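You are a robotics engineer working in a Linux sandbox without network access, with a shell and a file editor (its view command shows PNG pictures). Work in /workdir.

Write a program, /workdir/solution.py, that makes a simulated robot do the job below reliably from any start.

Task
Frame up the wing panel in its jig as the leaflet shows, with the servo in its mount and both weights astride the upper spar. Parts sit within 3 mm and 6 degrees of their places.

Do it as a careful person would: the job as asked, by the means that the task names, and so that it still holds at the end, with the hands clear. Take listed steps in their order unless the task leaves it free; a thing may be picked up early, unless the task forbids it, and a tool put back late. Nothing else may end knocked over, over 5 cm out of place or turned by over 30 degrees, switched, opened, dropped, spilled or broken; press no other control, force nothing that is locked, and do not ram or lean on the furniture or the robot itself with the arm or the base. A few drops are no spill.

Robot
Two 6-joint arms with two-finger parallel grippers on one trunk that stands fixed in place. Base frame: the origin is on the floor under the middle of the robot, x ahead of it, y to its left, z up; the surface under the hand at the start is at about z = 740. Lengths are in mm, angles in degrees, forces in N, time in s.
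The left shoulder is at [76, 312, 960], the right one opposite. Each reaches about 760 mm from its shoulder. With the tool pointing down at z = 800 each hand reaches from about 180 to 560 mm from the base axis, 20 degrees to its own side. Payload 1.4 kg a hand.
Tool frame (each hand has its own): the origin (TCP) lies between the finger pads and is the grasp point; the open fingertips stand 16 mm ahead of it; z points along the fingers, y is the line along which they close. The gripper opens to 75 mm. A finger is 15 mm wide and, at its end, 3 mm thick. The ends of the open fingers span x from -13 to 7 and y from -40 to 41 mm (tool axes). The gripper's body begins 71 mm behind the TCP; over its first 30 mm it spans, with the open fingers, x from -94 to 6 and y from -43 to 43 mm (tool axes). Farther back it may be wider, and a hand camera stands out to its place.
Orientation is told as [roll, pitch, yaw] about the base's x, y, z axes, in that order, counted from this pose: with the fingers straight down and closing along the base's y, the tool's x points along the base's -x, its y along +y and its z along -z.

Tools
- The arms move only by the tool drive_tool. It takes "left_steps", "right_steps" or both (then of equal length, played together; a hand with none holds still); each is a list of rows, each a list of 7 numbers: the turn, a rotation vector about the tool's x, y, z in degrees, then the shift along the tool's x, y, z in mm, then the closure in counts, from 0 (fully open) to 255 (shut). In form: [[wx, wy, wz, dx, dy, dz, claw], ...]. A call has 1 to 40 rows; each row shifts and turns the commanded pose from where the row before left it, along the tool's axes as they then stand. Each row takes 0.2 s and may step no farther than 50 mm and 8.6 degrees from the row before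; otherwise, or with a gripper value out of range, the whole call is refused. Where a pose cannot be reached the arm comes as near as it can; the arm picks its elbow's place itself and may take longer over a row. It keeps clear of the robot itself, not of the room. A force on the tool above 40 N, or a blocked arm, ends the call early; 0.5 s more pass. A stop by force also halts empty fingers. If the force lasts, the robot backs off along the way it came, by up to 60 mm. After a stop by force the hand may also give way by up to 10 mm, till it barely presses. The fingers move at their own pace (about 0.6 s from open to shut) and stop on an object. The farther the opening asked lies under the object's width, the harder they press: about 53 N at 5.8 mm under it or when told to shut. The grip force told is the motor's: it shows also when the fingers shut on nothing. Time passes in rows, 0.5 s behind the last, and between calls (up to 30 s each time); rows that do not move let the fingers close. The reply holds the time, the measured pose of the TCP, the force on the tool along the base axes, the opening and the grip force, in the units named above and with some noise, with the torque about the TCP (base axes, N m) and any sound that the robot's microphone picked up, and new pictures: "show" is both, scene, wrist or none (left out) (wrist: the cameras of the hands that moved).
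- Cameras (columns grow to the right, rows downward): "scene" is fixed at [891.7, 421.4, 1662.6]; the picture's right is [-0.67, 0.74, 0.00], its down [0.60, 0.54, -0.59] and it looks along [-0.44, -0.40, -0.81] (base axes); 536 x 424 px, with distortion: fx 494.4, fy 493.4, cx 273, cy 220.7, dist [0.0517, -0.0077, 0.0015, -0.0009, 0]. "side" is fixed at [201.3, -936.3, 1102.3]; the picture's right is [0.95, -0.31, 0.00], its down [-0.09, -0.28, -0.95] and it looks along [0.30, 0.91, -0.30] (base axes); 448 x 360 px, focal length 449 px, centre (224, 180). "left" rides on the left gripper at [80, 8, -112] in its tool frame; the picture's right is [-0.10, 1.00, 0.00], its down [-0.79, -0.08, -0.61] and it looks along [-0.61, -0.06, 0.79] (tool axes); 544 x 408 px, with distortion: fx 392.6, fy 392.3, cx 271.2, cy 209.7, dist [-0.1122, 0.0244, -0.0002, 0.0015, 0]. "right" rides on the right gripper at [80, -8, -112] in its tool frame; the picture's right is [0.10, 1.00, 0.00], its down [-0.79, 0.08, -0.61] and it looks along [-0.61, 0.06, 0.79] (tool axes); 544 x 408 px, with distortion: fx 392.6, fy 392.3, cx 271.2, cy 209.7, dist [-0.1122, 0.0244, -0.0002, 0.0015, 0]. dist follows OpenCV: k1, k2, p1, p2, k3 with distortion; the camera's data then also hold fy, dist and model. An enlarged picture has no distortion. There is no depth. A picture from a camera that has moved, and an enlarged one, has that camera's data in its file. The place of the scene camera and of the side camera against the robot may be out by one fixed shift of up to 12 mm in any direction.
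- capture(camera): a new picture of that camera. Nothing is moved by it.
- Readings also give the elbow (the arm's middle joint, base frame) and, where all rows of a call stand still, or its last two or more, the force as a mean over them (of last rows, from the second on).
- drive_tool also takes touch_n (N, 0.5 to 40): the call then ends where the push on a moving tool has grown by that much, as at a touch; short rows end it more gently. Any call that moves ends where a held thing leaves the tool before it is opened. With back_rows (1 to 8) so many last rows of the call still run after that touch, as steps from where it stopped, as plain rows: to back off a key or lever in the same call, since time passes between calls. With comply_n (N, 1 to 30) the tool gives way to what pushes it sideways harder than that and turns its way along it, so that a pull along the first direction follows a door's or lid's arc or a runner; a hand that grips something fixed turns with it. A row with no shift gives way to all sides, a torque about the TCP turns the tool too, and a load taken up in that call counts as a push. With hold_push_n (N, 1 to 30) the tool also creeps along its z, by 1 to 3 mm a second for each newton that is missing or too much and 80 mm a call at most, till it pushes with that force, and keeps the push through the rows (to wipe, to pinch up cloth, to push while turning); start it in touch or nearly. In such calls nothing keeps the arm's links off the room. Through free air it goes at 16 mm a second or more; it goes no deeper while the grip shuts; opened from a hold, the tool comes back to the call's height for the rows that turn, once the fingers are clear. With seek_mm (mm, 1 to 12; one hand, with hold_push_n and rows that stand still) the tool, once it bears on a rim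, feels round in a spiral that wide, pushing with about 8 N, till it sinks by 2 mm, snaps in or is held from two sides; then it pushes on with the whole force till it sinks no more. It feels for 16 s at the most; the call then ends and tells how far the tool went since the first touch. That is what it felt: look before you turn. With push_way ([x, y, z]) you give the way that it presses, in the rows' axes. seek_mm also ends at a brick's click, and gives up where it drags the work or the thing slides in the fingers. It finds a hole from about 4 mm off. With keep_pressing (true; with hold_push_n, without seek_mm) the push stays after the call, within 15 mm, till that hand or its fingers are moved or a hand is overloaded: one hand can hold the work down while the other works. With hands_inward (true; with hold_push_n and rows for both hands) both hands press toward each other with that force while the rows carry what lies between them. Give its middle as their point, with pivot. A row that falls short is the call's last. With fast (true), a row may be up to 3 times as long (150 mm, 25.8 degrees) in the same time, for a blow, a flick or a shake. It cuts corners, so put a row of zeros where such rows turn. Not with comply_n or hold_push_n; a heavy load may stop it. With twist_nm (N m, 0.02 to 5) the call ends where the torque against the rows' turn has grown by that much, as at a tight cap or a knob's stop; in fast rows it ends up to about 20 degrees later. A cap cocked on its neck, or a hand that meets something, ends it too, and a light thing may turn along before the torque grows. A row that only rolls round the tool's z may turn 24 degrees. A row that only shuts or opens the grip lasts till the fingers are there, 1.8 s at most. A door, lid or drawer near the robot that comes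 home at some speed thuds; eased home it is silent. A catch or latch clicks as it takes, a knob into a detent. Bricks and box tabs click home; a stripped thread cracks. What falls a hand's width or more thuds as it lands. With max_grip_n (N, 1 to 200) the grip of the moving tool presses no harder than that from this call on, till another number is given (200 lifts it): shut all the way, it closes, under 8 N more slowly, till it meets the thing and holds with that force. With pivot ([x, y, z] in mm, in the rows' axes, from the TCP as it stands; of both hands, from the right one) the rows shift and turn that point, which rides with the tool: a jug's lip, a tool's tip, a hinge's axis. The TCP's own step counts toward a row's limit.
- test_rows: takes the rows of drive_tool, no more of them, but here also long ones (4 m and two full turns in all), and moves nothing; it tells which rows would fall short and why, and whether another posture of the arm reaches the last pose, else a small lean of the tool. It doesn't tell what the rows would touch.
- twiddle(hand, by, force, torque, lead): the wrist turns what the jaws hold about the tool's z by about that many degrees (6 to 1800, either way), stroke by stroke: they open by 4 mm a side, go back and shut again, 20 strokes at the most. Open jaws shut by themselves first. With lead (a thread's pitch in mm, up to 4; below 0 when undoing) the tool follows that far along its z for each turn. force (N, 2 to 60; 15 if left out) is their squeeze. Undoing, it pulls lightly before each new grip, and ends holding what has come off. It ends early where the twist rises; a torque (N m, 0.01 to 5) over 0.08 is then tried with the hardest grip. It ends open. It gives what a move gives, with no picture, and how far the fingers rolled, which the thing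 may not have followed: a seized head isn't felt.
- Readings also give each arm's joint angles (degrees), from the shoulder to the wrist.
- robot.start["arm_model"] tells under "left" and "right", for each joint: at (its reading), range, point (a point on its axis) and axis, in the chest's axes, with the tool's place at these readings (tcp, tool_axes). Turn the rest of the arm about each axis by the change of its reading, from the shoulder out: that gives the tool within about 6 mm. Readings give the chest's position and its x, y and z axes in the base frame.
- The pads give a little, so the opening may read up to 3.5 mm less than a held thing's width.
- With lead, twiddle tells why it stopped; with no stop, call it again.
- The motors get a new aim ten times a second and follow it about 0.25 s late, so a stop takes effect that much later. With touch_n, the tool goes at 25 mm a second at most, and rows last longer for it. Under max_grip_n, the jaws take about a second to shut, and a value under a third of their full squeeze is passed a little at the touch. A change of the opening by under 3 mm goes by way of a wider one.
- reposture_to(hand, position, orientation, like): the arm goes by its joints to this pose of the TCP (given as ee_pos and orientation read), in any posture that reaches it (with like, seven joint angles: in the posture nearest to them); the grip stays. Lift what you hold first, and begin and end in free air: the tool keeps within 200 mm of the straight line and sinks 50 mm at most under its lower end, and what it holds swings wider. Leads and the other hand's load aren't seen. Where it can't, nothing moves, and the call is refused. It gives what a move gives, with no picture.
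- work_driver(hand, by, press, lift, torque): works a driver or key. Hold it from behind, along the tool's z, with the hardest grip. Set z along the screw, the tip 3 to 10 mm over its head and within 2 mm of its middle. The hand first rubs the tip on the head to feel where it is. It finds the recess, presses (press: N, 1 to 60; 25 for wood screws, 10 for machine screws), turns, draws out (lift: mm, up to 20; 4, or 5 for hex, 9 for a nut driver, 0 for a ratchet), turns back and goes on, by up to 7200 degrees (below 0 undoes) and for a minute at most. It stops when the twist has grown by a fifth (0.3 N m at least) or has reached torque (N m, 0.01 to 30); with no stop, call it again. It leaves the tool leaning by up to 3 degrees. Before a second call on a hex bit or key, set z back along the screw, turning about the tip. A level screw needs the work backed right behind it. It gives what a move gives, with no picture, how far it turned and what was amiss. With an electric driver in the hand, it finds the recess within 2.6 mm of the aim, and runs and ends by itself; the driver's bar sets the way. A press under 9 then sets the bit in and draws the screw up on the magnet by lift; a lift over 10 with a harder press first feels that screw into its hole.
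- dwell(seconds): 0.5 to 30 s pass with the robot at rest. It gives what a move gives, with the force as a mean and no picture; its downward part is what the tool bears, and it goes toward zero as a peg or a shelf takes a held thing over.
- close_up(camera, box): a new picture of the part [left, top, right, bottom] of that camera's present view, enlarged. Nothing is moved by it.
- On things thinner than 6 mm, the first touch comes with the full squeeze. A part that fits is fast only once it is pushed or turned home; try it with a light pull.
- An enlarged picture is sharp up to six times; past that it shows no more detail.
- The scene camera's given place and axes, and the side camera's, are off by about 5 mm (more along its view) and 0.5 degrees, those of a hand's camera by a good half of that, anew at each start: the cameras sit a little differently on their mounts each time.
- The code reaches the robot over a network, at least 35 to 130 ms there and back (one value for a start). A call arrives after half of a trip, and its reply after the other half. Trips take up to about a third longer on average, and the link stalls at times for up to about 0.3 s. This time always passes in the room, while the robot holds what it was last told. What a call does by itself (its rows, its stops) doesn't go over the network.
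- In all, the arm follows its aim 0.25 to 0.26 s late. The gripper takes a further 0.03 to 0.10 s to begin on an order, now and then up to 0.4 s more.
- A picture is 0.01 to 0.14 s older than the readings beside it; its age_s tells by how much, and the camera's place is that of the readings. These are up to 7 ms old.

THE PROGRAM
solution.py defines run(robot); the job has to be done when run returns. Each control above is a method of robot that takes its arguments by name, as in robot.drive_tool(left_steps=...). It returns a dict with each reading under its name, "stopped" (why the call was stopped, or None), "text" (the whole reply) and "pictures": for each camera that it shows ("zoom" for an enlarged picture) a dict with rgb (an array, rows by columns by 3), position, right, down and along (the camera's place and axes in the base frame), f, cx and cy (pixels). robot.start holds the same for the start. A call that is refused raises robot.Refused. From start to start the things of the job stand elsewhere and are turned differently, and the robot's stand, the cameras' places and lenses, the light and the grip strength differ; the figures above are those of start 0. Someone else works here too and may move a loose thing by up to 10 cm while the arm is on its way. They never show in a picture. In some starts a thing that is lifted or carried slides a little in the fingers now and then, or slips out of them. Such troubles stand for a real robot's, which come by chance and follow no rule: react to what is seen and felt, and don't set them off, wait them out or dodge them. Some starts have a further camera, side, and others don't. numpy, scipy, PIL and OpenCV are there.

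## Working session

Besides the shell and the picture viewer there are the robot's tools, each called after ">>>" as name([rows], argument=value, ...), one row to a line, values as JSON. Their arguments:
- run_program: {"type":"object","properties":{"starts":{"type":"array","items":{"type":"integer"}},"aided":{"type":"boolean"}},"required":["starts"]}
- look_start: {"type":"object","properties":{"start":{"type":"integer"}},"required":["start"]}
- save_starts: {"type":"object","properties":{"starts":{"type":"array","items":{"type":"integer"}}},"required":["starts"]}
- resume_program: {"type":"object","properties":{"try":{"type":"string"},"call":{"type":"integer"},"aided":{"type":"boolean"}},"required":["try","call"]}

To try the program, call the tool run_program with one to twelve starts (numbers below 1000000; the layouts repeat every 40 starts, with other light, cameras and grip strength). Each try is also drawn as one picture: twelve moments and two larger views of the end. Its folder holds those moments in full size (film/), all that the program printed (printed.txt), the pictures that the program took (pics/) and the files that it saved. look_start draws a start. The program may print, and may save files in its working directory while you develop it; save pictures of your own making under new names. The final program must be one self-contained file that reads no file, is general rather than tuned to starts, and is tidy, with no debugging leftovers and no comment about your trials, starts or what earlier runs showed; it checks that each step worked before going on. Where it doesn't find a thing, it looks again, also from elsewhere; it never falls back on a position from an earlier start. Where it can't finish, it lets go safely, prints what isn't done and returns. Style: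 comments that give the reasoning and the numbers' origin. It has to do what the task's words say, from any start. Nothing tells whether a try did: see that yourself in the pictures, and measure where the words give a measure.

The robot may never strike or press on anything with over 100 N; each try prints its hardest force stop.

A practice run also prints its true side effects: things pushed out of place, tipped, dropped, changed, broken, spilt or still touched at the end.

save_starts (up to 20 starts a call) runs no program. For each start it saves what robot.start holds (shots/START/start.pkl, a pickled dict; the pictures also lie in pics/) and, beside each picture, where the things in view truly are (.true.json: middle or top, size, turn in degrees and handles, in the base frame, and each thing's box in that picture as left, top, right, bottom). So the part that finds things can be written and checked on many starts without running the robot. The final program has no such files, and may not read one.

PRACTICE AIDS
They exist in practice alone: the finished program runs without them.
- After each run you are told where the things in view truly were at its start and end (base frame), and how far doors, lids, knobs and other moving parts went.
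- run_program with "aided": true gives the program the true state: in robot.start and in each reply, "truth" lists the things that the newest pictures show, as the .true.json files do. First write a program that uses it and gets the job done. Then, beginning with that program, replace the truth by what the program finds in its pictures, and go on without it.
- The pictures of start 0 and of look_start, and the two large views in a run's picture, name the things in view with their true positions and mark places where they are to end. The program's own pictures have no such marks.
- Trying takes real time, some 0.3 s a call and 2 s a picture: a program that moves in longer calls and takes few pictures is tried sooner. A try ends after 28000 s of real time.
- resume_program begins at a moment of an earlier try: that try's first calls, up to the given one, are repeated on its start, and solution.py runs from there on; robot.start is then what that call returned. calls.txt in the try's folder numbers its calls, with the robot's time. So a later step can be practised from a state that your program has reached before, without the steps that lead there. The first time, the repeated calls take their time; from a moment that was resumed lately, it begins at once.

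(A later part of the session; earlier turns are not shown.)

```bash
cd /workdir && cat src/80_handling.py src/90_job.py
```

```text
# ======================================================================================
# Picking up and putting in.
# ======================================================================================

PRESS = 4.                               # N: gets past the joints' friction and the chamfers, and harms nothing
RUB = 2.5                                # N with which a part bears on a rim while it is slid into the gap


class Handler(Planner):
    def pick(self, thing, move):
        arm, grasp, kind, planned = self.take_turn(move.arm), move.grasp, thing.kind, thing.T
        tips = np.array([apply(FINGERTIP, (x, y * move.opening / 2, 0)) for x in (-7, 7) for y in (-1, 1)])
        rise = apply(thing.T, kind.solid.corners)[:, 2].max() + 10 - apply(thing.T @ grasp.tool, tips)[:, 2].min()
        arm.travel(shifted(thing.T @ grasp.tool, rise * UP), move.opening)
        for _ in range(5):
            shot = self.look(arm)          # a brown rib's shady side hardly shows, and the chest may hide a part
            if not self.locate(shot, thing, .35) and self.past_chest(shot.T, thing.middle()):
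                thing.lose(thing.T)
                raise Trouble(f'the {kind.name} is not where it was')
            if gap(thing.T, planned)[0] > 15 or gap(thing.T, planned)[1] > 10:
                raise Trouble(f'the {kind.name} has moved')
            tool = thing.T @ grasp.tool
            off = tool[:3, 3] - arm.tool()[:3, 3]
            if abs(off[2]) < 1.5 and np.linalg.norm(off) < 2.5:
                break
            arm.follow(arm.route([shifted(tool, max(-off[2] - 3, 6) * UP), tool], 2.5))
        if self.relief(thing.middle(), thing).clearance(apply(tool, tips)) < 1.6 and not isinstance(kind, Block):
            arm.follow([arm.q] * 3, free=False, forces=[-UP * RUB] * 3)      # a low part is felt for on its ground
        arm.grip(45 if kind.kg else 25)    # N: firm on the brass, and sparing the balsa
        if not grasp.fits(arm.opening):
            arm.release(max(move.opening, arm.opening + 6))
            if isinstance(kind, Block):    # it may lie otherwise than it seemed
                thing.lose()
            raise Trouble(f'the fingers did not close on the {kind.name}')
        move.origin.T = thing.T
        thing.T, thing.holder, arm.load, arm.move = inv(arm.tool()) @ thing.T, arm, thing, move
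        thing.square()

    @staticmethod
    def misses(thing, place):
        """From where the part meets its guides to where it should."""
        return apply(place.T, thing.kind.guided) - apply(thing.where(), thing.kind.guided)

    def line_up(self, arm, place, height):
        """Comes down to a height over the place, and again from above until the readings say it is in line.

        Friction then holds each joint as it will on the rest of the way down.
        """
        thing = arm.load
        for attempt in range(4):
            over = shifted(place.T @ inv(thing.T), height * UP)
            arm.follow(arm.route([shifted(over, max(arm.tool()[2, 3] - over[2, 3] - 3, 6) * UP), over], 2))
            if attempt == 0:
                self.watch_load(arm, from_side=False)
            if (abs(self.misses(thing, place)[:, :2]) * thing.kind.WEIGHTS).max() < (.9 if place.guided else 1.5):
                return

    @staticmethod
    def press_home(arm, place, path=(), forces=()):
        """Goes on from a path down to the place, presses, and eases off till the part just rests there."""
        thing = arm.load
        path = list(path) + arm.line(path[-1] if path else arm.q, place.T @ inv(thing.T), 1.8)
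        first = forces[-1] if forces else 0 * UP
        forces = list(forces) + [first * (0, 0, 1)] * (len(path) - len(forces))
        presses = np.array([.4, .7, 1, 1, 1, .6, .25]) * PRESS + 9.81 * thing.kind.kg
        arm.follow(path + path[-1:] * len(presses), free=False, forces=forces + [-UP * press for press in presses])

    def nudge(self, arm, place):
        """Slides a part that stands on a rim toward its gap, with a push that grows till friction is overcome."""
        thing = arm.load
        miss = self.misses(thing, place).mean(0)
        way = miss * (*thing.kind.WEIGHTS, 0)
        way /= max(np.linalg.norm(way), .5)
        down = -UP * (RUB + 9.81 * thing.kind.kg)
        level, path, forces = shifted(place.T, -miss[2] * UP), [arm.q], []
        for share, swing in zip(np.linspace(0, 1, 13), [0, 0, 0, 1, 0, -1, 0, 1, 0, -1, 0, 1, 0]):
            path += arm.line(path[-1], level @ at(yaw=swing * share * thing.kind.SWING) @ inv(thing.T), 20)
            forces.append(down + way * RUB * share)
        self.press_home(arm, place, path[1:], forces)

    def tilt_in(self, arm, place):
        """Enters a snug place corner first.  Its walls line the part up as it is pushed against them and righted."""
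        thing, rim = arm.load, shifted(place.T, (place.rise - 3) * UP)
        corners = thing.kind.solid.corners
        half = abs(corners[corners[:, 2] == 0]).max(0)

        def entering(way, lift, aside, depth):
            """The low corner lies aside of its own and under the rim, with the far edges lifted over it."""
            vector = np.cross(UP, way * lift / np.maximum(2 * half, 1))
            return shifted(swung(rim, rim[:3, 3] + way * half, vector), -way * aside - depth * UP)

        # Rows of lift, aside, depth, push and press.  A lift of 3.3 mm catches the walls; more would wedge the servo.
        stages = (3.3, 3, -4, 0, 0), (3.3, 3, 2, 0, RUB), (3.3, .5, 3, RUB, RUB), (0, 0, 5, RUB, RUB)
        # It leans toward the nose, where the ribs' walls are higher, and to the side that suits the arm.
        way = max(np.array([(-1., 1, 0), (-1, -1, 0)]), key=lambda way: arm.ease(entering(way, 3.3, 3, 0) @ inv(thing.T)))
        below = rim[2, 3] + 6 - thing.where()[2, 3]
        if below > 0:                      # straight out before it is tilted again
            arm.slide(shifted(arm.tool(), below * UP))
        self.line_up(arm, Place(entering(way, 3.3, 3, 0), 0, False), 4)
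        path, forces = [arm.q], []
        for first, last in zip(stages, stages[1:]):
            for *stage, push, press in np.linspace(first, last, 7)[1:]:
                path += arm.line(path[-1], entering(way, *stage) @ inv(thing.T), 20)
                forces.append(way * push - UP * press)
        self.press_home(arm, place, path[1:], forces)

    @staticmethod
    def level_spar(arm, place):
        """A rib may roll the lower spar onto an edge.  Drawn across it, the rib's flat underside rolls it back."""
        stages = (0, 17, 0), (-9, 17, 0), (-9, 13, RUB), (-14, 8, RUB), (-14, 17, 0)      # x, z and press
        path, forces = [arm.q], []
        for x, z, press in stages:
            path += arm.line(path[-1], place.T @ at(x, 0, z) @ inv(arm.load.T), 1. if press else 3.)
            forces += [-UP * press] * (len(path) - 1 - len(forces))
        arm.follow(path[1:], free=False, forces=forces)

    def is_home(self, arm, place):
        self.watch_load(arm)
        return place.has_caught(arm.load)

    def let_go(self, arm, opening):
        thing = arm.load
        thing.T, thing.holder = thing.where(), None
        arm.release(opening)

    def put(self, arm, place):
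        """Puts the held part down; False, with the part still in the fingers, if it will not go in."""
        thing, over_fences = arm.load, FENCE_TOP + 3 - place.T[2, 3]
        arm.travel(shifted(place.T, max(place.rise + 10, over_fences + 8) * UP) @ inv(thing.T))
        self.watch_load(arm)
        if isinstance(thing.kind, Strip) and over_fences > place.rise + 3 and place.guided:
            self.line_up(arm, place, over_fences)
        for _ in range(4):
            if place.snug:
                self.tilt_in(arm, place)
            else:
                self.line_up(arm, place, place.rise)
                self.press_home(arm, place)
            if not place.guided or self.is_home(arm, place):
                break
            self.nudge(arm, place)
            if self.is_home(arm, place):
                break
            if isinstance(thing.kind, Rib) and 3.5 < thing.where()[2, 3] < 7:      # in the clips, but not on the plate
                self.level_spar(arm, place)
        else:
            return False
        self.let_go(arm, arm.move.parting)
        return True

    def give_back(self, arm):
        """Sets the held part down where it was picked up, by the readings alone."""
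        thing, origin = arm.load, arm.move.origin.T
        if isinstance(thing.kind, Block):  # a false sighting in the fingers may be what went wrong
            thing.T = inv(arm.move.grasp.tool)
        arm.travel(shifted(origin, 25 * UP) @ inv(thing.T))
        self.press_home(arm, arm.move.origin)
        self.let_go(arm, arm.move.opening)
        thing.lose(origin)

    def check(self, arm, thing, place):
        """Looks at where a part has come to lie: from the side with the other hand, else from closer by."""
        if self.locate_at(self.look_on(arm, thing), thing, place) and place.holds(thing):
            return
        if not any(self.locate_at(self.look_over(thing, again), thing, place) for again in (False, True)):
            thing.lose()


# ======================================================================================
# The job, in the leaflet's order.
# ======================================================================================

def rib_steps(kind, slots):
    """Far slots come first, so that the near ones are still free for handing a rib from one arm to the other."""
    return [(f'{kind.name} in slot {slot}', kind, Place(at(0, SLOTS[slot - 1], 0), 11)) for slot in slots]


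STEPS = [('lower spar', SPRUCE_SPAR, Place(at(SPAR_X, 0, 0), 9)),
         *rib_steps(BROWN_RIB, (1, 2)), *rib_steps(ORANGE_RIB, (6, 5)), *rib_steps(BALSA_RIB, (9, 8, 7, 4, 3)),
         # Its rounded nose finds the stops, so it is aimed a little toward them.
         ('leading edge', LEADING_EDGE, Place(at(-82, 0, 0), 16)),
         ('trailing edge', TRAILING_EDGE, Place(at(88.5, 0, 0), 11)),
         ('front carbon spar', CARBON_SPAR, Place(at(CARBON_X[0], 0, NOTCH_FLOORS[CARBON_X[0]]), 10.5)),
         ('rear carbon spar', CARBON_SPAR, Place(at(CARBON_X[1], 0, NOTCH_FLOORS[CARBON_X[1]]), 10)),
         ('upper spar', SPRUCE_SPAR, Place(at(SPAR_X, 0, NOTCH_FLOORS[SPAR_X]), 11)),
         ('servo mount', MOUNT, Place(at(RECESS_X, -19, 10), 11.5, snug=True)),
         ('servo', SERVO, Place(at(RECESS_X, -19, 5.7), 18.5, snug=True)),
         ('weight by the root', WEIGHT, Place(at(SPAR_X, 95, 18), 13, aside=2)),
         ('weight by the tip', WEIGHT, Place(at(SPAR_X, -133, 18), 13, aside=2))]
# The trailing edge is first laid on the ribs' tails, where it tips to their slope.
ON_TAILS = Place(at(54, 0, rib_height(41)), 6, False, at(53.5, 0, rib_height(53.5), pitch=15.5))


class Job(Handler):
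    def push_out(self, thing):
        """Pushes the trailing edge down the ribs' tails until it drops in between them and the stops.

        Its place lies too far out for an upright tool, and nothing there would guide it in from above.
        """
        start = apply(thing.T, thing.kind.corners)[:, 0].min() - 6
        for arm, y, lean in [(arm, y, lean) for lean in (-30, -40) for y in (-19, 19) for arm in self.arms[::-1]]:
            # The open fingers stand in two gaps between ribs and push with their far corners.
            first, last = (at(x, y, 10.5, pitch=lean) @ pose(TOOL_DOWN) @ at(6.5) @ inv(FINGERTIP) for x in (start, 78))
            if arm.ease(last) > 3:
                self.take_turn(arm).travel(shifted(first, 30 * UP), 73)
                self.look(arm)
                arm.slide(shifted(first, 27 * UP))
                arm.slide(first)
                self.look(arm)
                arm.slide(first)
                arm.slide(last, 1.5, free=False)
                arm.slide(shifted(last, (-10, 0, 3)), free=False)
                arm.back_off()
                thing.T = at(88.5, 0, 0)
                return arm
        raise Missing('no hand reaches the trailing edge\'s place')

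    def make_room(self, thing):
        """For a part that no hand can grip: moves a loose neighbour aside, or else has the part looked at afresh."""
        for other in self.things:
            if (isinstance(other.kind, Block) and other is not thing and other.T is not None and not other.placed
                    and np.linalg.norm(other.middle() - thing.middle()) < 70):
                for place in self.on_mat(other, other.kind.RESTS[:1])[:1]:
                    if self.plan(other, place).grasp is not None:
                        return self.advance(other, place)
        thing.lose()
        raise Trouble(f'no hand can grip the {thing.kind.name} as it seems to lie')

    def advance(self, thing, place):
        """One move of a part toward its place."""
        if any(arm.load not in (None, thing) for arm in self.arms):
            raise Trouble('a hand still holds another part')
        if thing.holder is None:
            if thing.T is None and not self.find(thing):
                raise Missing(f'the {thing.kind.name} was not found')
            if isinstance(thing.kind, Block):      # its neighbours should be known before the fingers go down
                for other in self.things:
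                    if other.T is None and isinstance(other.kind, Block) and not other.sought:
                        self.find(other)
            if thing.kind is TRAILING_EDGE and np.linalg.norm((thing.T[:3, 3] - (65, 0, 10)) / (30, 3, 12)) < 1:
                return self.check(self.push_out(thing), thing, place)
            move = self.plan(thing, ON_TAILS if thing.kind is TRAILING_EDGE else place)
            if move.grasp is None:
                return self.make_room(thing)
            self.tried.append(move)
            self.pick(thing, move)
        arm = thing.holder
        for target in arm.move.place, arm.move.origin:     # if it will not go in, it goes back for a new grasp
            if self.put(arm, target):
                arm.back_off()
                if target is arm.move.origin and isinstance(thing.kind, Block):      # it may lie otherwise than it seemed
                    return thing.lose()
                if target.tipped is not None:
                    target, thing.T = Place(target.tipped, target.rise, False), target.tipped
                return self.check(arm, thing, target)
        raise Trouble(f'the {thing.kind.name} does not sit down')

    def recover(self, keep=None):
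        """Lifts the hands.  A part that is still between the fingers is set down, unless it is the one to keep."""
        for arm in self.arms:
            thing = arm.load
            if thing is not None and not arm.move.grasp.fits(arm.opening):
                print(f'the {thing.kind.name} has left the fingers')
                thing.lose(*[end.T for end in (arm.move.place, arm.move.origin) if gap(end.T, thing.where())[0] < 60])
            try:
                if not arm.parked:
                    arm.slide(arm.raised(arm.tool()), 5)
                if arm.load not in (None, keep):
                    self.give_back(arm)
            except Trouble as trouble:
                print(trouble)

    def fitted(self, kind, place):
        return next((t for t in self.things if t.kind is kind and t.placed and place.still_holds(t)), None)

    def undone(self):
        return [(name, kind, place) for name, kind, place in STEPS if not self.fitted(kind, place)]

    def is_pinned(self, thing):
        """Whether something lies on the part, and would be torn out with it.  Servo and weights are on top of all."""
        return thing.kind not in (SERVO, WEIGHT) and self.depth(thing, thing.T) > 5

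    def install(self, kind, place):
        """False if the part is not in its place after six moves or tries."""
        spare = [thing for thing in self.things if thing.kind is kind and not thing.placed]
        thing = min(spare, key=lambda t: 1e4 if t.T is None else np.linalg.norm(t.T[:3, 3] - place.T[:3, 3]))
        for tries_left in range(6, -1, -1):
            if thing.T is not None and thing.holder is None:
                thing.placed = place.holds(thing)
                if thing.placed:
                    self.tried = []
                    return True
                if gap(thing.T, place.T)[0] < 10 and self.is_pinned(thing):
                    raise Missing(f'the {kind.name} is out of place under other parts')
            if tries_left:
                keep = thing if thing.holder is None and tries_left > 1 else None      # for one more try with this grasp
                try:
                    self.advance(thing, place)
                except Missing:
                    raise
                except Trouble as trouble:
                    print(trouble)
                    self.recover(keep)
        print(f'the {kind.name} would not go in')
        return False

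    def review(self):
        """Looks once more at every part that is in, since later work or someone else may have shifted it."""
        for _, kind, place in STEPS:
            thing = self.fitted(kind, place)
            if thing is not None:
                arm, last = self.right if place.T[1, 3] > 0 else self.left, thing.T
                self.other(arm).park()
                if not self.is_pinned(thing):
                    self.check(arm, thing, place)
                elif self.locate_at(self.look_on(arm, thing), thing, place) and not place.still_holds(thing):
                    if not self.locate_at(self.look_over(thing), thing, place):
                        thing.T = last     # others hide too much of it to tell
                thing.placed = thing.T is not None and place.still_holds(thing)

    def build(self):
        """Whenever a part will not go in, those before it are checked and, if need be, put in anew."""
        for _ in range(4):
            try:
                if len(self.things) < len(STEPS):
                    self.find_jig()
                    self.take_stock()
                for _, kind, place in self.undone():
                    if not self.install(kind, place):
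                        break
                self.review()
                if not self.undone():
                    return
            except Missing:
                raise
            except Trouble as trouble:
                print(trouble)
                self.recover()

    def withdraw(self):
        """Sets down what is held and takes the hands clear."""
        for _ in range(3):
            try:
                for arm in self.arms:
                    if arm.load is not None:
                        self.recover()
                    arm.park()
            except Trouble as trouble:
                print(trouble)


def run(robot):
    job = Job(robot)
    try:
        job.build()
    except (Trouble, robot.Refused) as trouble:
        print(trouble)
    finally:
        job.withdraw()
    undone = [name for name, _, _ in job.undone()]
    print('Not done: ' + ', '.join(undone) if undone else 'The panel is framed up.')
```

```bash
cd /workdir && cat src/50_arm.py src/40_chain.py
```

```text
# ======================================================================================
# Moving.  Friction acts joint by joint, so the arms are steered in joint space.
# ======================================================================================

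SAFE_Z = 60.                             # 15 mm over the tallest thing in the finished panel
# x, y, z and yaw of the idle hand, best first.  The later ones serve where the jig stands close to the robot.
PARKING = (-150, 400, 170, 43), (-110, 400, 170, 45), (-70, 380, 150, 48), (-150, 370, 170, 35)


class Trouble(Exception):
    """A step did not go as planned."""


class Missing(Trouble):
    """A step cannot be done, so trying again is no use."""


class Unreachable(Trouble):
    """A pose is out of reach; nothing has moved."""


def chest_gap(tool):
    """How far a hand with this pose in the base frame stays from the robot's chest."""
    x, _, z = apply(tool, HAND_OUTLINE).T
    return np.maximum(x - CHEST_FRONT, z - CHEST_TOP).min()


def over_leaflet(points):
    """The least height of points over the leaflet, which leans back on its stand behind the jig."""
    x, y, z = points.T
    return np.where(abs(y) < 250, z - TABLE_Z - 2.4 * (x - 185), 1e3).min()


def row_between(A, B, share=1.):
    """Turn (degrees) and shift for a share of the way between two poses, as finely as the robot takes them."""
    step = to_twist(inv(A) @ B) * share
    return [*(step[:3] / DEG).round(2).tolist(), *step[3:].round(1).tolist()]


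class Arm:
    """One arm.  Poses given to it are true poses of the tool in the jig's frame."""

    LAG = np.array([.12, .5, .25, .25, .2, .12])   # degrees by which friction makes a joint trail its aim
    STIFFNESS = np.array([80., 80., 80., 10., 10., 10.]) * DEG      # N m a degree, from pressing on the bench

    def __init__(self, robot, side, calibration):
        start = robot.start
        self.robot, self.side, self.calibration = robot, side, calibration
        self.sign = 1 if side == 'left' else -1      # of y on this arm's side
        self.chain = Chain(start['arm_model'][side], np.array([0., 0., start['chest position'][2]]).round())
        self.q = np.array(start[side + '_joint angles'])[JOINTS]
        self.aim = self.note(start)        # the commanded pose, from which the next row steps
        self.aimed, self.astray = self.q.copy(), False      # the aim's joints, and whether the aim is only a guess
        self.leads = np.array([-self.LAG, self.LAG])      # of the aim over each joint, falling and rising
        self.lens = start['pictures'][side]
        self.mount = inv(self.aim) @ View(self.lens).told
        self.claw, self.load, self.move, self.parked = 0, None, None, False

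    def note(self, reply):
        read = at(*reply[self.side + '_ee_pos'], *reply[self.side + '_orientation']) @ pose(TOOL_DOWN)
        q = self.chain.solve(read, np.array(reply[self.side + '_joint angles'])[JOINTS])[0]
        self.calibration.drift(self.side, abs(q - self.q).max())
        self.q, self.opening, self.squeeze = q, reply[self.side + '_gripper_width'], reply[self.side + '_grip_force']
        self.force = np.linalg.norm(reply[self.side + '_ft_force'])
        return read

    def tool(self, q=None):
        q = self.calibration.true_joints(self.side, self.chain, self.q if q is None else q)
        return inv(self.calibration.jig) @ self.chain.pose(q)

    def camera_mount(self):
        return self.mount @ from_twist(self.calibration.part(self.side, Calibration.MOUNT))

    def joints_for(self, T, near=None):
        """The readings at which the tool truly has this pose, or None if it is out of reach."""
        q, miss = self.chain.solve(self.calibration.jig @ T, near)
        if miss > .2:
            return None
        reading = q
        for _ in range(2):
            reading = reading + q - self.calibration.true_joints(self.side, self.chain, reading)
        return reading

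    def ease(self, T):
        """Degrees to spare at this pose, with 2.5 mm from the robot's chest counting as one.

        It is below zero if the pose is out of reach, or by the wall, the leaflet or the parked arm.
        """
        in_base, points = self.calibration.jig @ T, apply(T, BODY_POINTS)
        barred = (np.linalg.norm(in_base[:3, 3] - self.chain.points[1]) > 740 or points[:, 1].max() > TABLE_Y[1] - 15
                  or over_leaflet(points) < 0 or T[1, 3] * self.sign < -250)
        q = None if barred else self.joints_for(T)
        if q is None:
            return -9.
        return min(self.chain.ease(q), chest_gap(in_base) / 2.5, chest_gap(self.chain.pose(q)) / 2.5)

    def headroom(self, T, floor=SAFE_Z, load=None):
        """By how much the hand and its load pass over the floor, the robot's chest and the leaflet."""
        points = apply(T, HAND_OUTLINE if load is None else np.vstack([HAND_OUTLINE, load]))
        x, _, z = apply(self.calibration.jig, points).T
        over_chest = np.where(x < CHEST_FRONT + 12, z - CHEST_TOP - 40, 1e3)
        return min(points[:, 2].min() - floor, over_chest.min(), over_leaflet(points))

    def lift(self, T):
        """How far the pose must be lifted for travelling with the present load."""
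        load = None if self.load is None else apply(self.load.T, self.load.kind.outline)
        return max(0, -self.headroom(T, load=load))

    def outward(self, point):
        """The level direction from the shoulder to a point."""
        way = (point - apply(inv(self.calibration.jig), self.chain.points[0])) * (1, 1, 0)
        return way / np.linalg.norm(way)

    def raised(self, T):
        """The pose at the height of travel.  The wrist bends less far up there, so the tool may have to lean out."""
        axis = np.cross(self.outward(T[:3, 3]), UP)
        for lean in range(0, 31, 3):
            leaning = swung(T, T[:3, 3], axis * lean * DEG)
            leaning = shifted(leaning, self.lift(leaning) * UP)
            if self.joints_for(leaning) is not None:
                return leaning
        raise Unreachable(f'the {self.side} arm cannot reach {T[:3, 3].round()}')

    def play(self, aims, claw=None, **options):
        """Drives through joint aims, one row each; claw: one count, or one for each aim."""
        self.parked, rows = False, []
        for q, self.claw in zip(aims, np.broadcast_to(self.claw if claw is None else claw, len(aims))):
            T = self.chain.pose(q)
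            distance, angle = gap(self.aim, T)
            for left in range(int(max(distance / 48, angle / 8)) + 1, 0, -1):      # a row's limits
                row = row_between(self.aim, T, 1 / left)
                self.aim = self.aim @ pose(turn(np.array(row[:3]) * DEG), row[3:])
                rows.append(row + [int(self.claw)])
        self.aimed = np.array(aims[-1])
        for first in range(0, len(rows), 40):
            reply = self.robot.drive_tool(**{self.side + '_steps': rows[first:first + 40]}, **options)
            self.note(reply)
            if reply['stopped'] or 'out of reach' in reply['text']:
                self.forget_aim(astray=not reply['stopped'])
                raise Trouble(f'the {self.side} arm stopped short: {reply["stopped"] or "out of reach"}')

    def forget_aim(self, astray):
        """What the robot has not played is lost from its command.  After a stop that is the measured pose."""
        self.aimed, self.aim, self.astray = self.q.copy(), self.chain.pose(self.q), self.astray or astray

    def renew_aim(self):
        """In free air: sends the arm to its aim outright, so that the robot's command is known again."""
        orientation = Rotation.from_matrix(self.aim[:3, :3] @ TOOL_DOWN).as_euler('xyz', degrees=True)
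        with suppress(self.robot.Refused):
            self.note(self.robot.reposture_to(hand=self.side, position=self.aim[:3, 3].tolist(),
                                              orientation=orientation.tolist(),
                                              like=np.insert(self.aimed, 2, 0).tolist()))
            self.astray = False

    def by_body(self, q):
        return chest_gap(self.chain.pose(q)) < 50 or self.chain.fold_gap(q) < 12

    def try_out(self, aims):
        """Asks the robot whether it would play these aims in full."""
        poses = [self.aim] + [self.chain.pose(q) for q in aims[::-1][::len(aims) // 40 + 1][::-1]]
        rows = [row_between(A, B) + [int(self.claw)] for A, B in zip(poses, poses[1:])]
        if 'hand would fall short' in self.robot.test_rows(**{self.side + '_steps': rows})['text']:
            raise Unreachable(f'the {self.side} arm would come too near the robot itself')

    def strain(self, q, force):
        """Degrees by which the aims must lie beyond the joints to bear the load and push with a force (N).

        The wrist is far softer than the arm, so merely aiming deeper would also push sideways.
        """
        T, J = self.chain.jacobian(q)
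        force = force + UP * 9.81 * (self.load.kind.kg if self.load else 0)
        return force @ T[:3, :3] @ (J[3:] - cross_matrix(FINGERTIP[:3, 3]) @ J[:3]) / DEG / 1e3 / self.STIFFNESS

    def follow(self, path, claw=None, free=True, forces=None):
        """Plays a path with each joint's aim led by its friction lag; in free air it learns these leads."""
        aims, where, turned = [], self.q.copy(), self.q.copy()
        lead, sense = np.clip(self.aimed - self.q - self.strain(self.q, 0), *self.leads), np.zeros(6)
        for q, force in zip(path, np.zeros(len(path)) if forces is None else forces):
            moves = abs(q - where) > .05
            turned = np.where(moves & (np.sign(q - where) != sense), where, turned)
            sense, where = np.where(moves, np.sign(q - where), sense), np.where(moves, q, where)
            lead = np.choose(sense.astype(int) + 1, (self.leads[0], lead, self.leads[1]))
            aims.append(where + lead + self.strain(q, force))
        if free and self.by_body(aims[-1]):
            self.try_out(aims)
        self.play(aims, claw)
        if free and self.load is not None and self.load.kind.kg:       # a weight swings on for a second
            self.play(aims[-1:] * 3)
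        # Friction leaves the tool 5 mm short, and more in stiff joints, where it also shows in the force.
        if free and gap(self.chain.pose(where), self.chain.pose(self.q))[0] > 8 + .4 * min(self.force, 10):
            if self.force < 7:             # with nothing in the way, the robot has held it back
                self.forget_aim(astray=True)
            raise Trouble(f'the {self.side} arm was held up')
        if free and not self.astray:       # a stop scatters by 0.15 degrees, so each one counts for a fifth
            miss = np.clip(where - self.q, -.5, .5) * (abs(where - turned) > .3)
            self.leads += miss * np.where(np.array([[-1], [1]]) == sense, .2, .07)
            self.leads.sort(0)

    def line(self, start, T, pace):
        """Joints from the start joints along a straight line to a pose; pace: mm a row."""
        A, path = self.tool(start), [start]
        twist, rows = to_twist(inv(A) @ T), int(gap(A, T)[0] / pace) + 1
        for share in np.arange(1, rows + 1) / rows:
            path.append(self.joints_for(A @ from_twist(twist * share), path[-1]))
            if path[-1] is None:
                raise Unreachable(f'the {self.side} arm cannot reach {T[:3, 3].round()}')
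        return path[1:]

    def crossing(self, start, goal, pace):
        """Joints for the way between two raised postures.

        The tool turns as the joints do, which keeps them in range.  Its point goes in a straight line, but
        under an arch where the hand or its load needs one, and in a bow where the arm would fold too tightly.
        """
        A, B = self.tool(start), self.tool(goal)
        distance, angle = gap(A, B)
        rows = int(np.ceil(max(distance / pace, max(angle, abs(goal - start).max()) / 5) * 1.5 + .5))
        shares = .5 - .5 * np.cos(np.pi * np.arange(1, rows) / rows)
        joints, paths = [start + (goal - start) * share for share in shares], []
        enough = min(8, self.chain.fold_gap(start) - 1, self.chain.fold_gap(goal) - 1)
        for bow in 0, 40, 80, 120:
            aside = bow * self.outward((A + B)[:3, 3] / 2)
            poses = [pose(self.tool(q)[:3, :3], A[:3, 3] + (B - A)[:3, 3] * share + aside * np.sin(np.pi * share))
                     for q, share in zip(joints, shares)]
            lifts = [self.lift(T) for T in poses]
            arch = [max(lift - 15 * abs(i - k) for k, lift in enumerate(lifts)) for i in range(len(lifts))]
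            on_line = [self.joints_for(shifted(T, UP * lift), q) for T, lift, q in zip(poses, arch, joints)]
            path = [q if found is None else found for q, found in zip(joints, on_line)] + [goal]
            paths.append((min(map(self.chain.fold_gap, path)), path))
            if paths[-1][0] > enough:
                break
        return max(paths, key=lambda item: item[0])[1]

    def travel(self, T, opening=None):
        """Straight up, across, and straight down to the pose."""
        top, here = self.joints_for(self.raised(T)), self.tool()
        lift = self.lift(here)
        path = self.line(self.q, shifted(here, min(lift, 12) * UP), 3)      # gently out of a clip or from between parts
        path += self.line(path[-1], self.raised(here), 12) if lift > 12 else []
        clear = len(path)                  # the fingers change their opening only from here on
        path += self.crossing(path[-1], top, 40 if self.load is None else 30)
        across = len(path)
        path += self.line(top, shifted(T, 4 * UP), 10) if self.lift(T) > 4 else []
        path += self.line(path[-1], T, 2.1)
        claws = [self.claw] * clear + [self.claw_for(opening)] * (len(path) - clear)
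        # Near the body the way down is tried out first, with the fingers set and the command known.
        if self.astray or len(path) > across + 1 and any(map(self.by_body, path)):
            self.follow(path[:across], claws[:across])
            if self.astray:
                self.renew_aim()
            path, claws = path[across:], claws[across:]
        self.follow(path, claws)

    def slide(self, T, pace=3., opening=None, free=True):
        """A short, straight and slow move."""
        self.follow(self.line(self.q, T, pace), self.claw_for(opening), free)

    def back_off(self):
        self.follow(self.route([shifted(self.tool(), 15 * UP), shifted(self.tool(), 30 * UP)], 4))

    def route(self, poses, pace):
        """Joints along straight lines through poses."""
        path = [self.q]
        for T in poses:
            path += self.line(path[-1], T, pace)
        return path[1:]

    def claw_for(self, opening):
        """The gripper's counts for an opening, as measured; None keeps it as it is."""
        if opening is None:
            return self.claw
        return int(round(np.interp(opening, (0, 12.3, 28, 51.1, 75), (255, 215, 160, 80, 0))))

    def rest(self, claw, **options):
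        """Moves the fingers only.  With each aim in the middle of its friction band, the hand does not creep."""
        self.play([self.q + self.leads.mean(0)] * 3, claw, **options)

    def grip(self, newtons):
        try:
            self.rest(255, max_grip_n=newtons)
        except Trouble:                    # the first touch on a thin part is hard, and may stop the fingers
            self.rest(255, max_grip_n=newtons)

    def release(self, opening):
        self.load = None
        self.rest(self.claw_for(opening))
        if self.opening > opening + 2:     # the fingers swing wide at first, and may be late in coming back
            self.rest(self.claw)
        if self.opening > opening + 2 and self.squeeze > 3:      # on their way back they have shut on a clip
            self.rest(self.claw_for(self.opening + 6))

    def park(self):
        """Out of the other arm's way, with the camera looking between the open fingers at the jig from the side."""
        if not self.parked:
            poses = [at(x, y * self.sign, z, 0, -40, -yaw * self.sign) @ pose(TOOL_DOWN) for x, y, z, yaw in PARKING]
            self.travel(max(poses, key=lambda T: min(self.ease(T), 5)), 75 if self.load is None else None)
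            self.parked = True


# ======================================================================================
# Kinematics, and a filter that learns where the hands truly are from pictures of the jig.
# ======================================================================================

JOINTS = [0, 1, 3, 4, 5, 6]              # the readings' third entry is no joint


class Chain:
    """An arm's kinematics in the base frame, from robot.start['arm_model']; angles in degrees."""

    MASSES = np.array([1.5, 1., .5, .4, .7])      # kg, upper arm to gripper; only ratios matter

    def __init__(self, model, chest):
        self.zero = np.array(model['at'])[JOINTS]
        self.low, self.high = np.array(model['range'])[JOINTS].T
        self.points = np.array(model['point'])[JOINTS] + chest
        self.axes = np.array(model['axis'])[JOINTS]
        self.axes /= np.linalg.norm(self.axes, axis=1, keepdims=True)
        self.tool = pose(Rotation.from_matrix(np.array(model['tool_axes']).T).as_matrix(), model['tcp'] + chest)

    def forward(self, q):
        """The tool's pose, and a point on and the direction of each joint's axis."""
        R, p = np.eye(3), np.zeros(3)
        points, axes = np.zeros((6, 3)), np.zeros((6, 3))
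        for i, (point, axis) in enumerate(zip(self.points, self.axes)):
            points[i], axes[i] = R @ point + p, R @ axis
            R = R @ turn(axis * (q[i] - self.zero[i]) * DEG)
            p = points[i] - R @ point
        return pose(R, p) @ self.tool, points, axes

    def pose(self, q):
        return self.forward(q)[0]

    def jacobian(self, q):
        """The tool's pose and its twist (in its own frame) per degree of each joint."""
        T, points, axes = self.forward(q)
        R = T[:3, :3]
        return T, np.vstack([(axes @ R).T, (np.cross(axes, T[:3, 3] - points) @ R).T]) * DEG

    def torques(self, q):
        """Gravity's torque on each joint in N m; the joints give way in proportion to it."""
        T, points, axes = self.forward(q)
        middles = np.vstack([(points[1:4] + points[2:5]) / 2, points[5], apply(T, (-44, 0, -95))])
        torques = np.zeros(6)
        for j in range(1, 5):
            moment = self.MASSES[j - 1:] @ (middles[j - 1:] - points[j])
            torques[j] = (axes[j, 1] * moment[0] - axes[j, 0] * moment[1]) * 9.81e-3
        return torques

    def guess(self, T):
        """An elbow-up posture that faces the pose, to start the solver from."""
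        q = np.array([self.zero[0], 30., 85., 60., 90., 0.])
        wrist = apply(T, (-44, 0, -165)) - self.points[0]
        now = self.points[3] - self.points[0]
        q[0] += self.axes[0, 2] * np.degrees(np.arctan2(wrist[1], wrist[0]) - np.arctan2(now[1], now[0]))
        left = self.pose(q)[:3, :3].T @ T[:3, :3]
        sense = (self.tool[:3, :3].T @ self.axes[5])[2]
        q[5] = np.sign(sense) * np.degrees(np.arctan2(left[1, 0] - left[0, 1], left[0, 0] + left[1, 1]))
        return q

    def solve(self, T, q=None):
        """The joints that come nearest to a pose, and how far off (mm) that leaves the tool."""
        q = self.guess(T) if q is None else np.array(q, float)
        lever = np.array([200., 200., 200., 1., 1., 1.])
        for _ in range(25):
            now, J = self.jacobian(q)
            miss, J = to_twist(inv(now) @ T) * lever, J * lever[:, None]
            if np.linalg.norm(miss) < .005:
                break
            step = np.linalg.solve(J.T @ J + .002 * np.eye(6), J.T @ miss)
            q = np.clip(q + step * min(1, 20 / max(abs(step).max(), 1e-9)), self.low, self.high)
            q[2] = max(q[2], 18)           # the elbow is straight at 14 degrees
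        return q, np.linalg.norm(miss)

    def fold_gap(self, q):
        """How far the hand stays from its own upper arm, to whose axis test_rows lets it come within 50 mm."""
        T, points, _ = self.forward(q)
        hand, upper = apply(T, HAND_OUTLINE) - points[1], points[2] - points[1]
        along = np.clip(hand @ upper / (upper @ upper), 0, 1)
        return np.linalg.norm(hand - np.outer(along, upper), axis=1).min() - 50

    def ease(self, q):
        """Degrees left to the nearest joint limit or to a nearly straight elbow, or mm left to the upper arm."""
        return min((q - self.low).min(), (self.high - q).min(), (q[2] - 28) / 2, self.fold_gap(q))


class Calibration:
    """Kalman filter for the jig's place and each arm's errors.

    true joint = reading + offset + flex * gravity torque + slack.  Slack stands for play and
    whatever else the model lacks: it is forgotten as the joints move on.  The camera sits on
    the hand with an error of its own.
    """

    OFFSET, FLEX, SLACK, MOUNT = (np.arange(6) + 6 * k for k in range(4))
    SLACK_DEGREES = np.array([.15, .15, .2, .2, .12, .12])

    def __init__(self):
        self.jig = at(470, -85, 766)       # in the base frame; the search begins in the middle of the arms' reach
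        self.first = {'left': 6, 'right': 30}
        # Sizes of the errors: from the robot's description; flex in degrees per N m, as fitted.
        arm = np.r_[1.5, 1.5, 2., 2., 2., 2.5, 1e-3, .1, .15, .4, .6, 1e-3, self.SLACK_DEGREES,
                    [.35 * DEG] * 3, [2.] * 3]
        self.cov = np.diag(np.r_[.05 * DEG, .05 * DEG, 3 * DEG, 50, 60, 2, arm, arm] ** 2)
        self.state = np.zeros(54)
        for first in self.first.values():
            self.state[first + self.FLEX] = 0, .05, .4, .45, .8, 0

    def part(self, side, which):
        return self.state[self.first[side] + which]

    def true_joints(self, side, chain, q):
        return (q + self.part(side, self.OFFSET) + self.part(side, self.SLACK)
                + self.part(side, self.FLEX) * chain.torques(q))

    def drift(self, side, travel):
        """Lets the slack fade after the joints have moved by so many degrees."""
        i = self.first[side] + self.SLACK
        keep = np.exp(-travel / 25 - .25 * min(travel, 1.))
        self.state[i] *= keep
        self.cov[i] *= keep
        self.cov[:, i] *= keep
        self.cov[i, i] += (1 - keep ** 2) * self.SLACK_DEGREES ** 2

    def camera(self, side, chain, mount, q):
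        """The camera's pose in the jig's frame, and its twist per unit of the state."""
        tool, J = chain.jacobian(self.true_joints(side, chain, q))
        mount = mount @ from_twist(self.part(side, self.MOUNT))
        T, J = inv(self.jig) @ tool @ mount, adjoint(inv(mount)) @ J
        H, first = np.zeros((6, 54)), self.first[side]
        H[:, :6] = -adjoint(inv(T))
        H[:, first + self.OFFSET] = H[:, first + self.SLACK] = J
        H[:, first + self.FLEX] = J * chain.torques(q)
        H[:, first + self.MOUNT] = np.eye(6)
        return T, H

    def update(self, H, miss, information):
        """Takes in a measured twist; its information matrix may be singular."""
        gain = self.cov @ H.T @ np.linalg.solve(np.eye(6) + information @ H @ self.cov @ H.T, information)
        self.state += gain @ miss
        self.cov -= gain @ H @ self.cov
        self.cov = (self.cov + self.cov.T) / 2
        self.jig = self.jig @ from_twist(self.state[:6])
        self.state[:6] = 0
```

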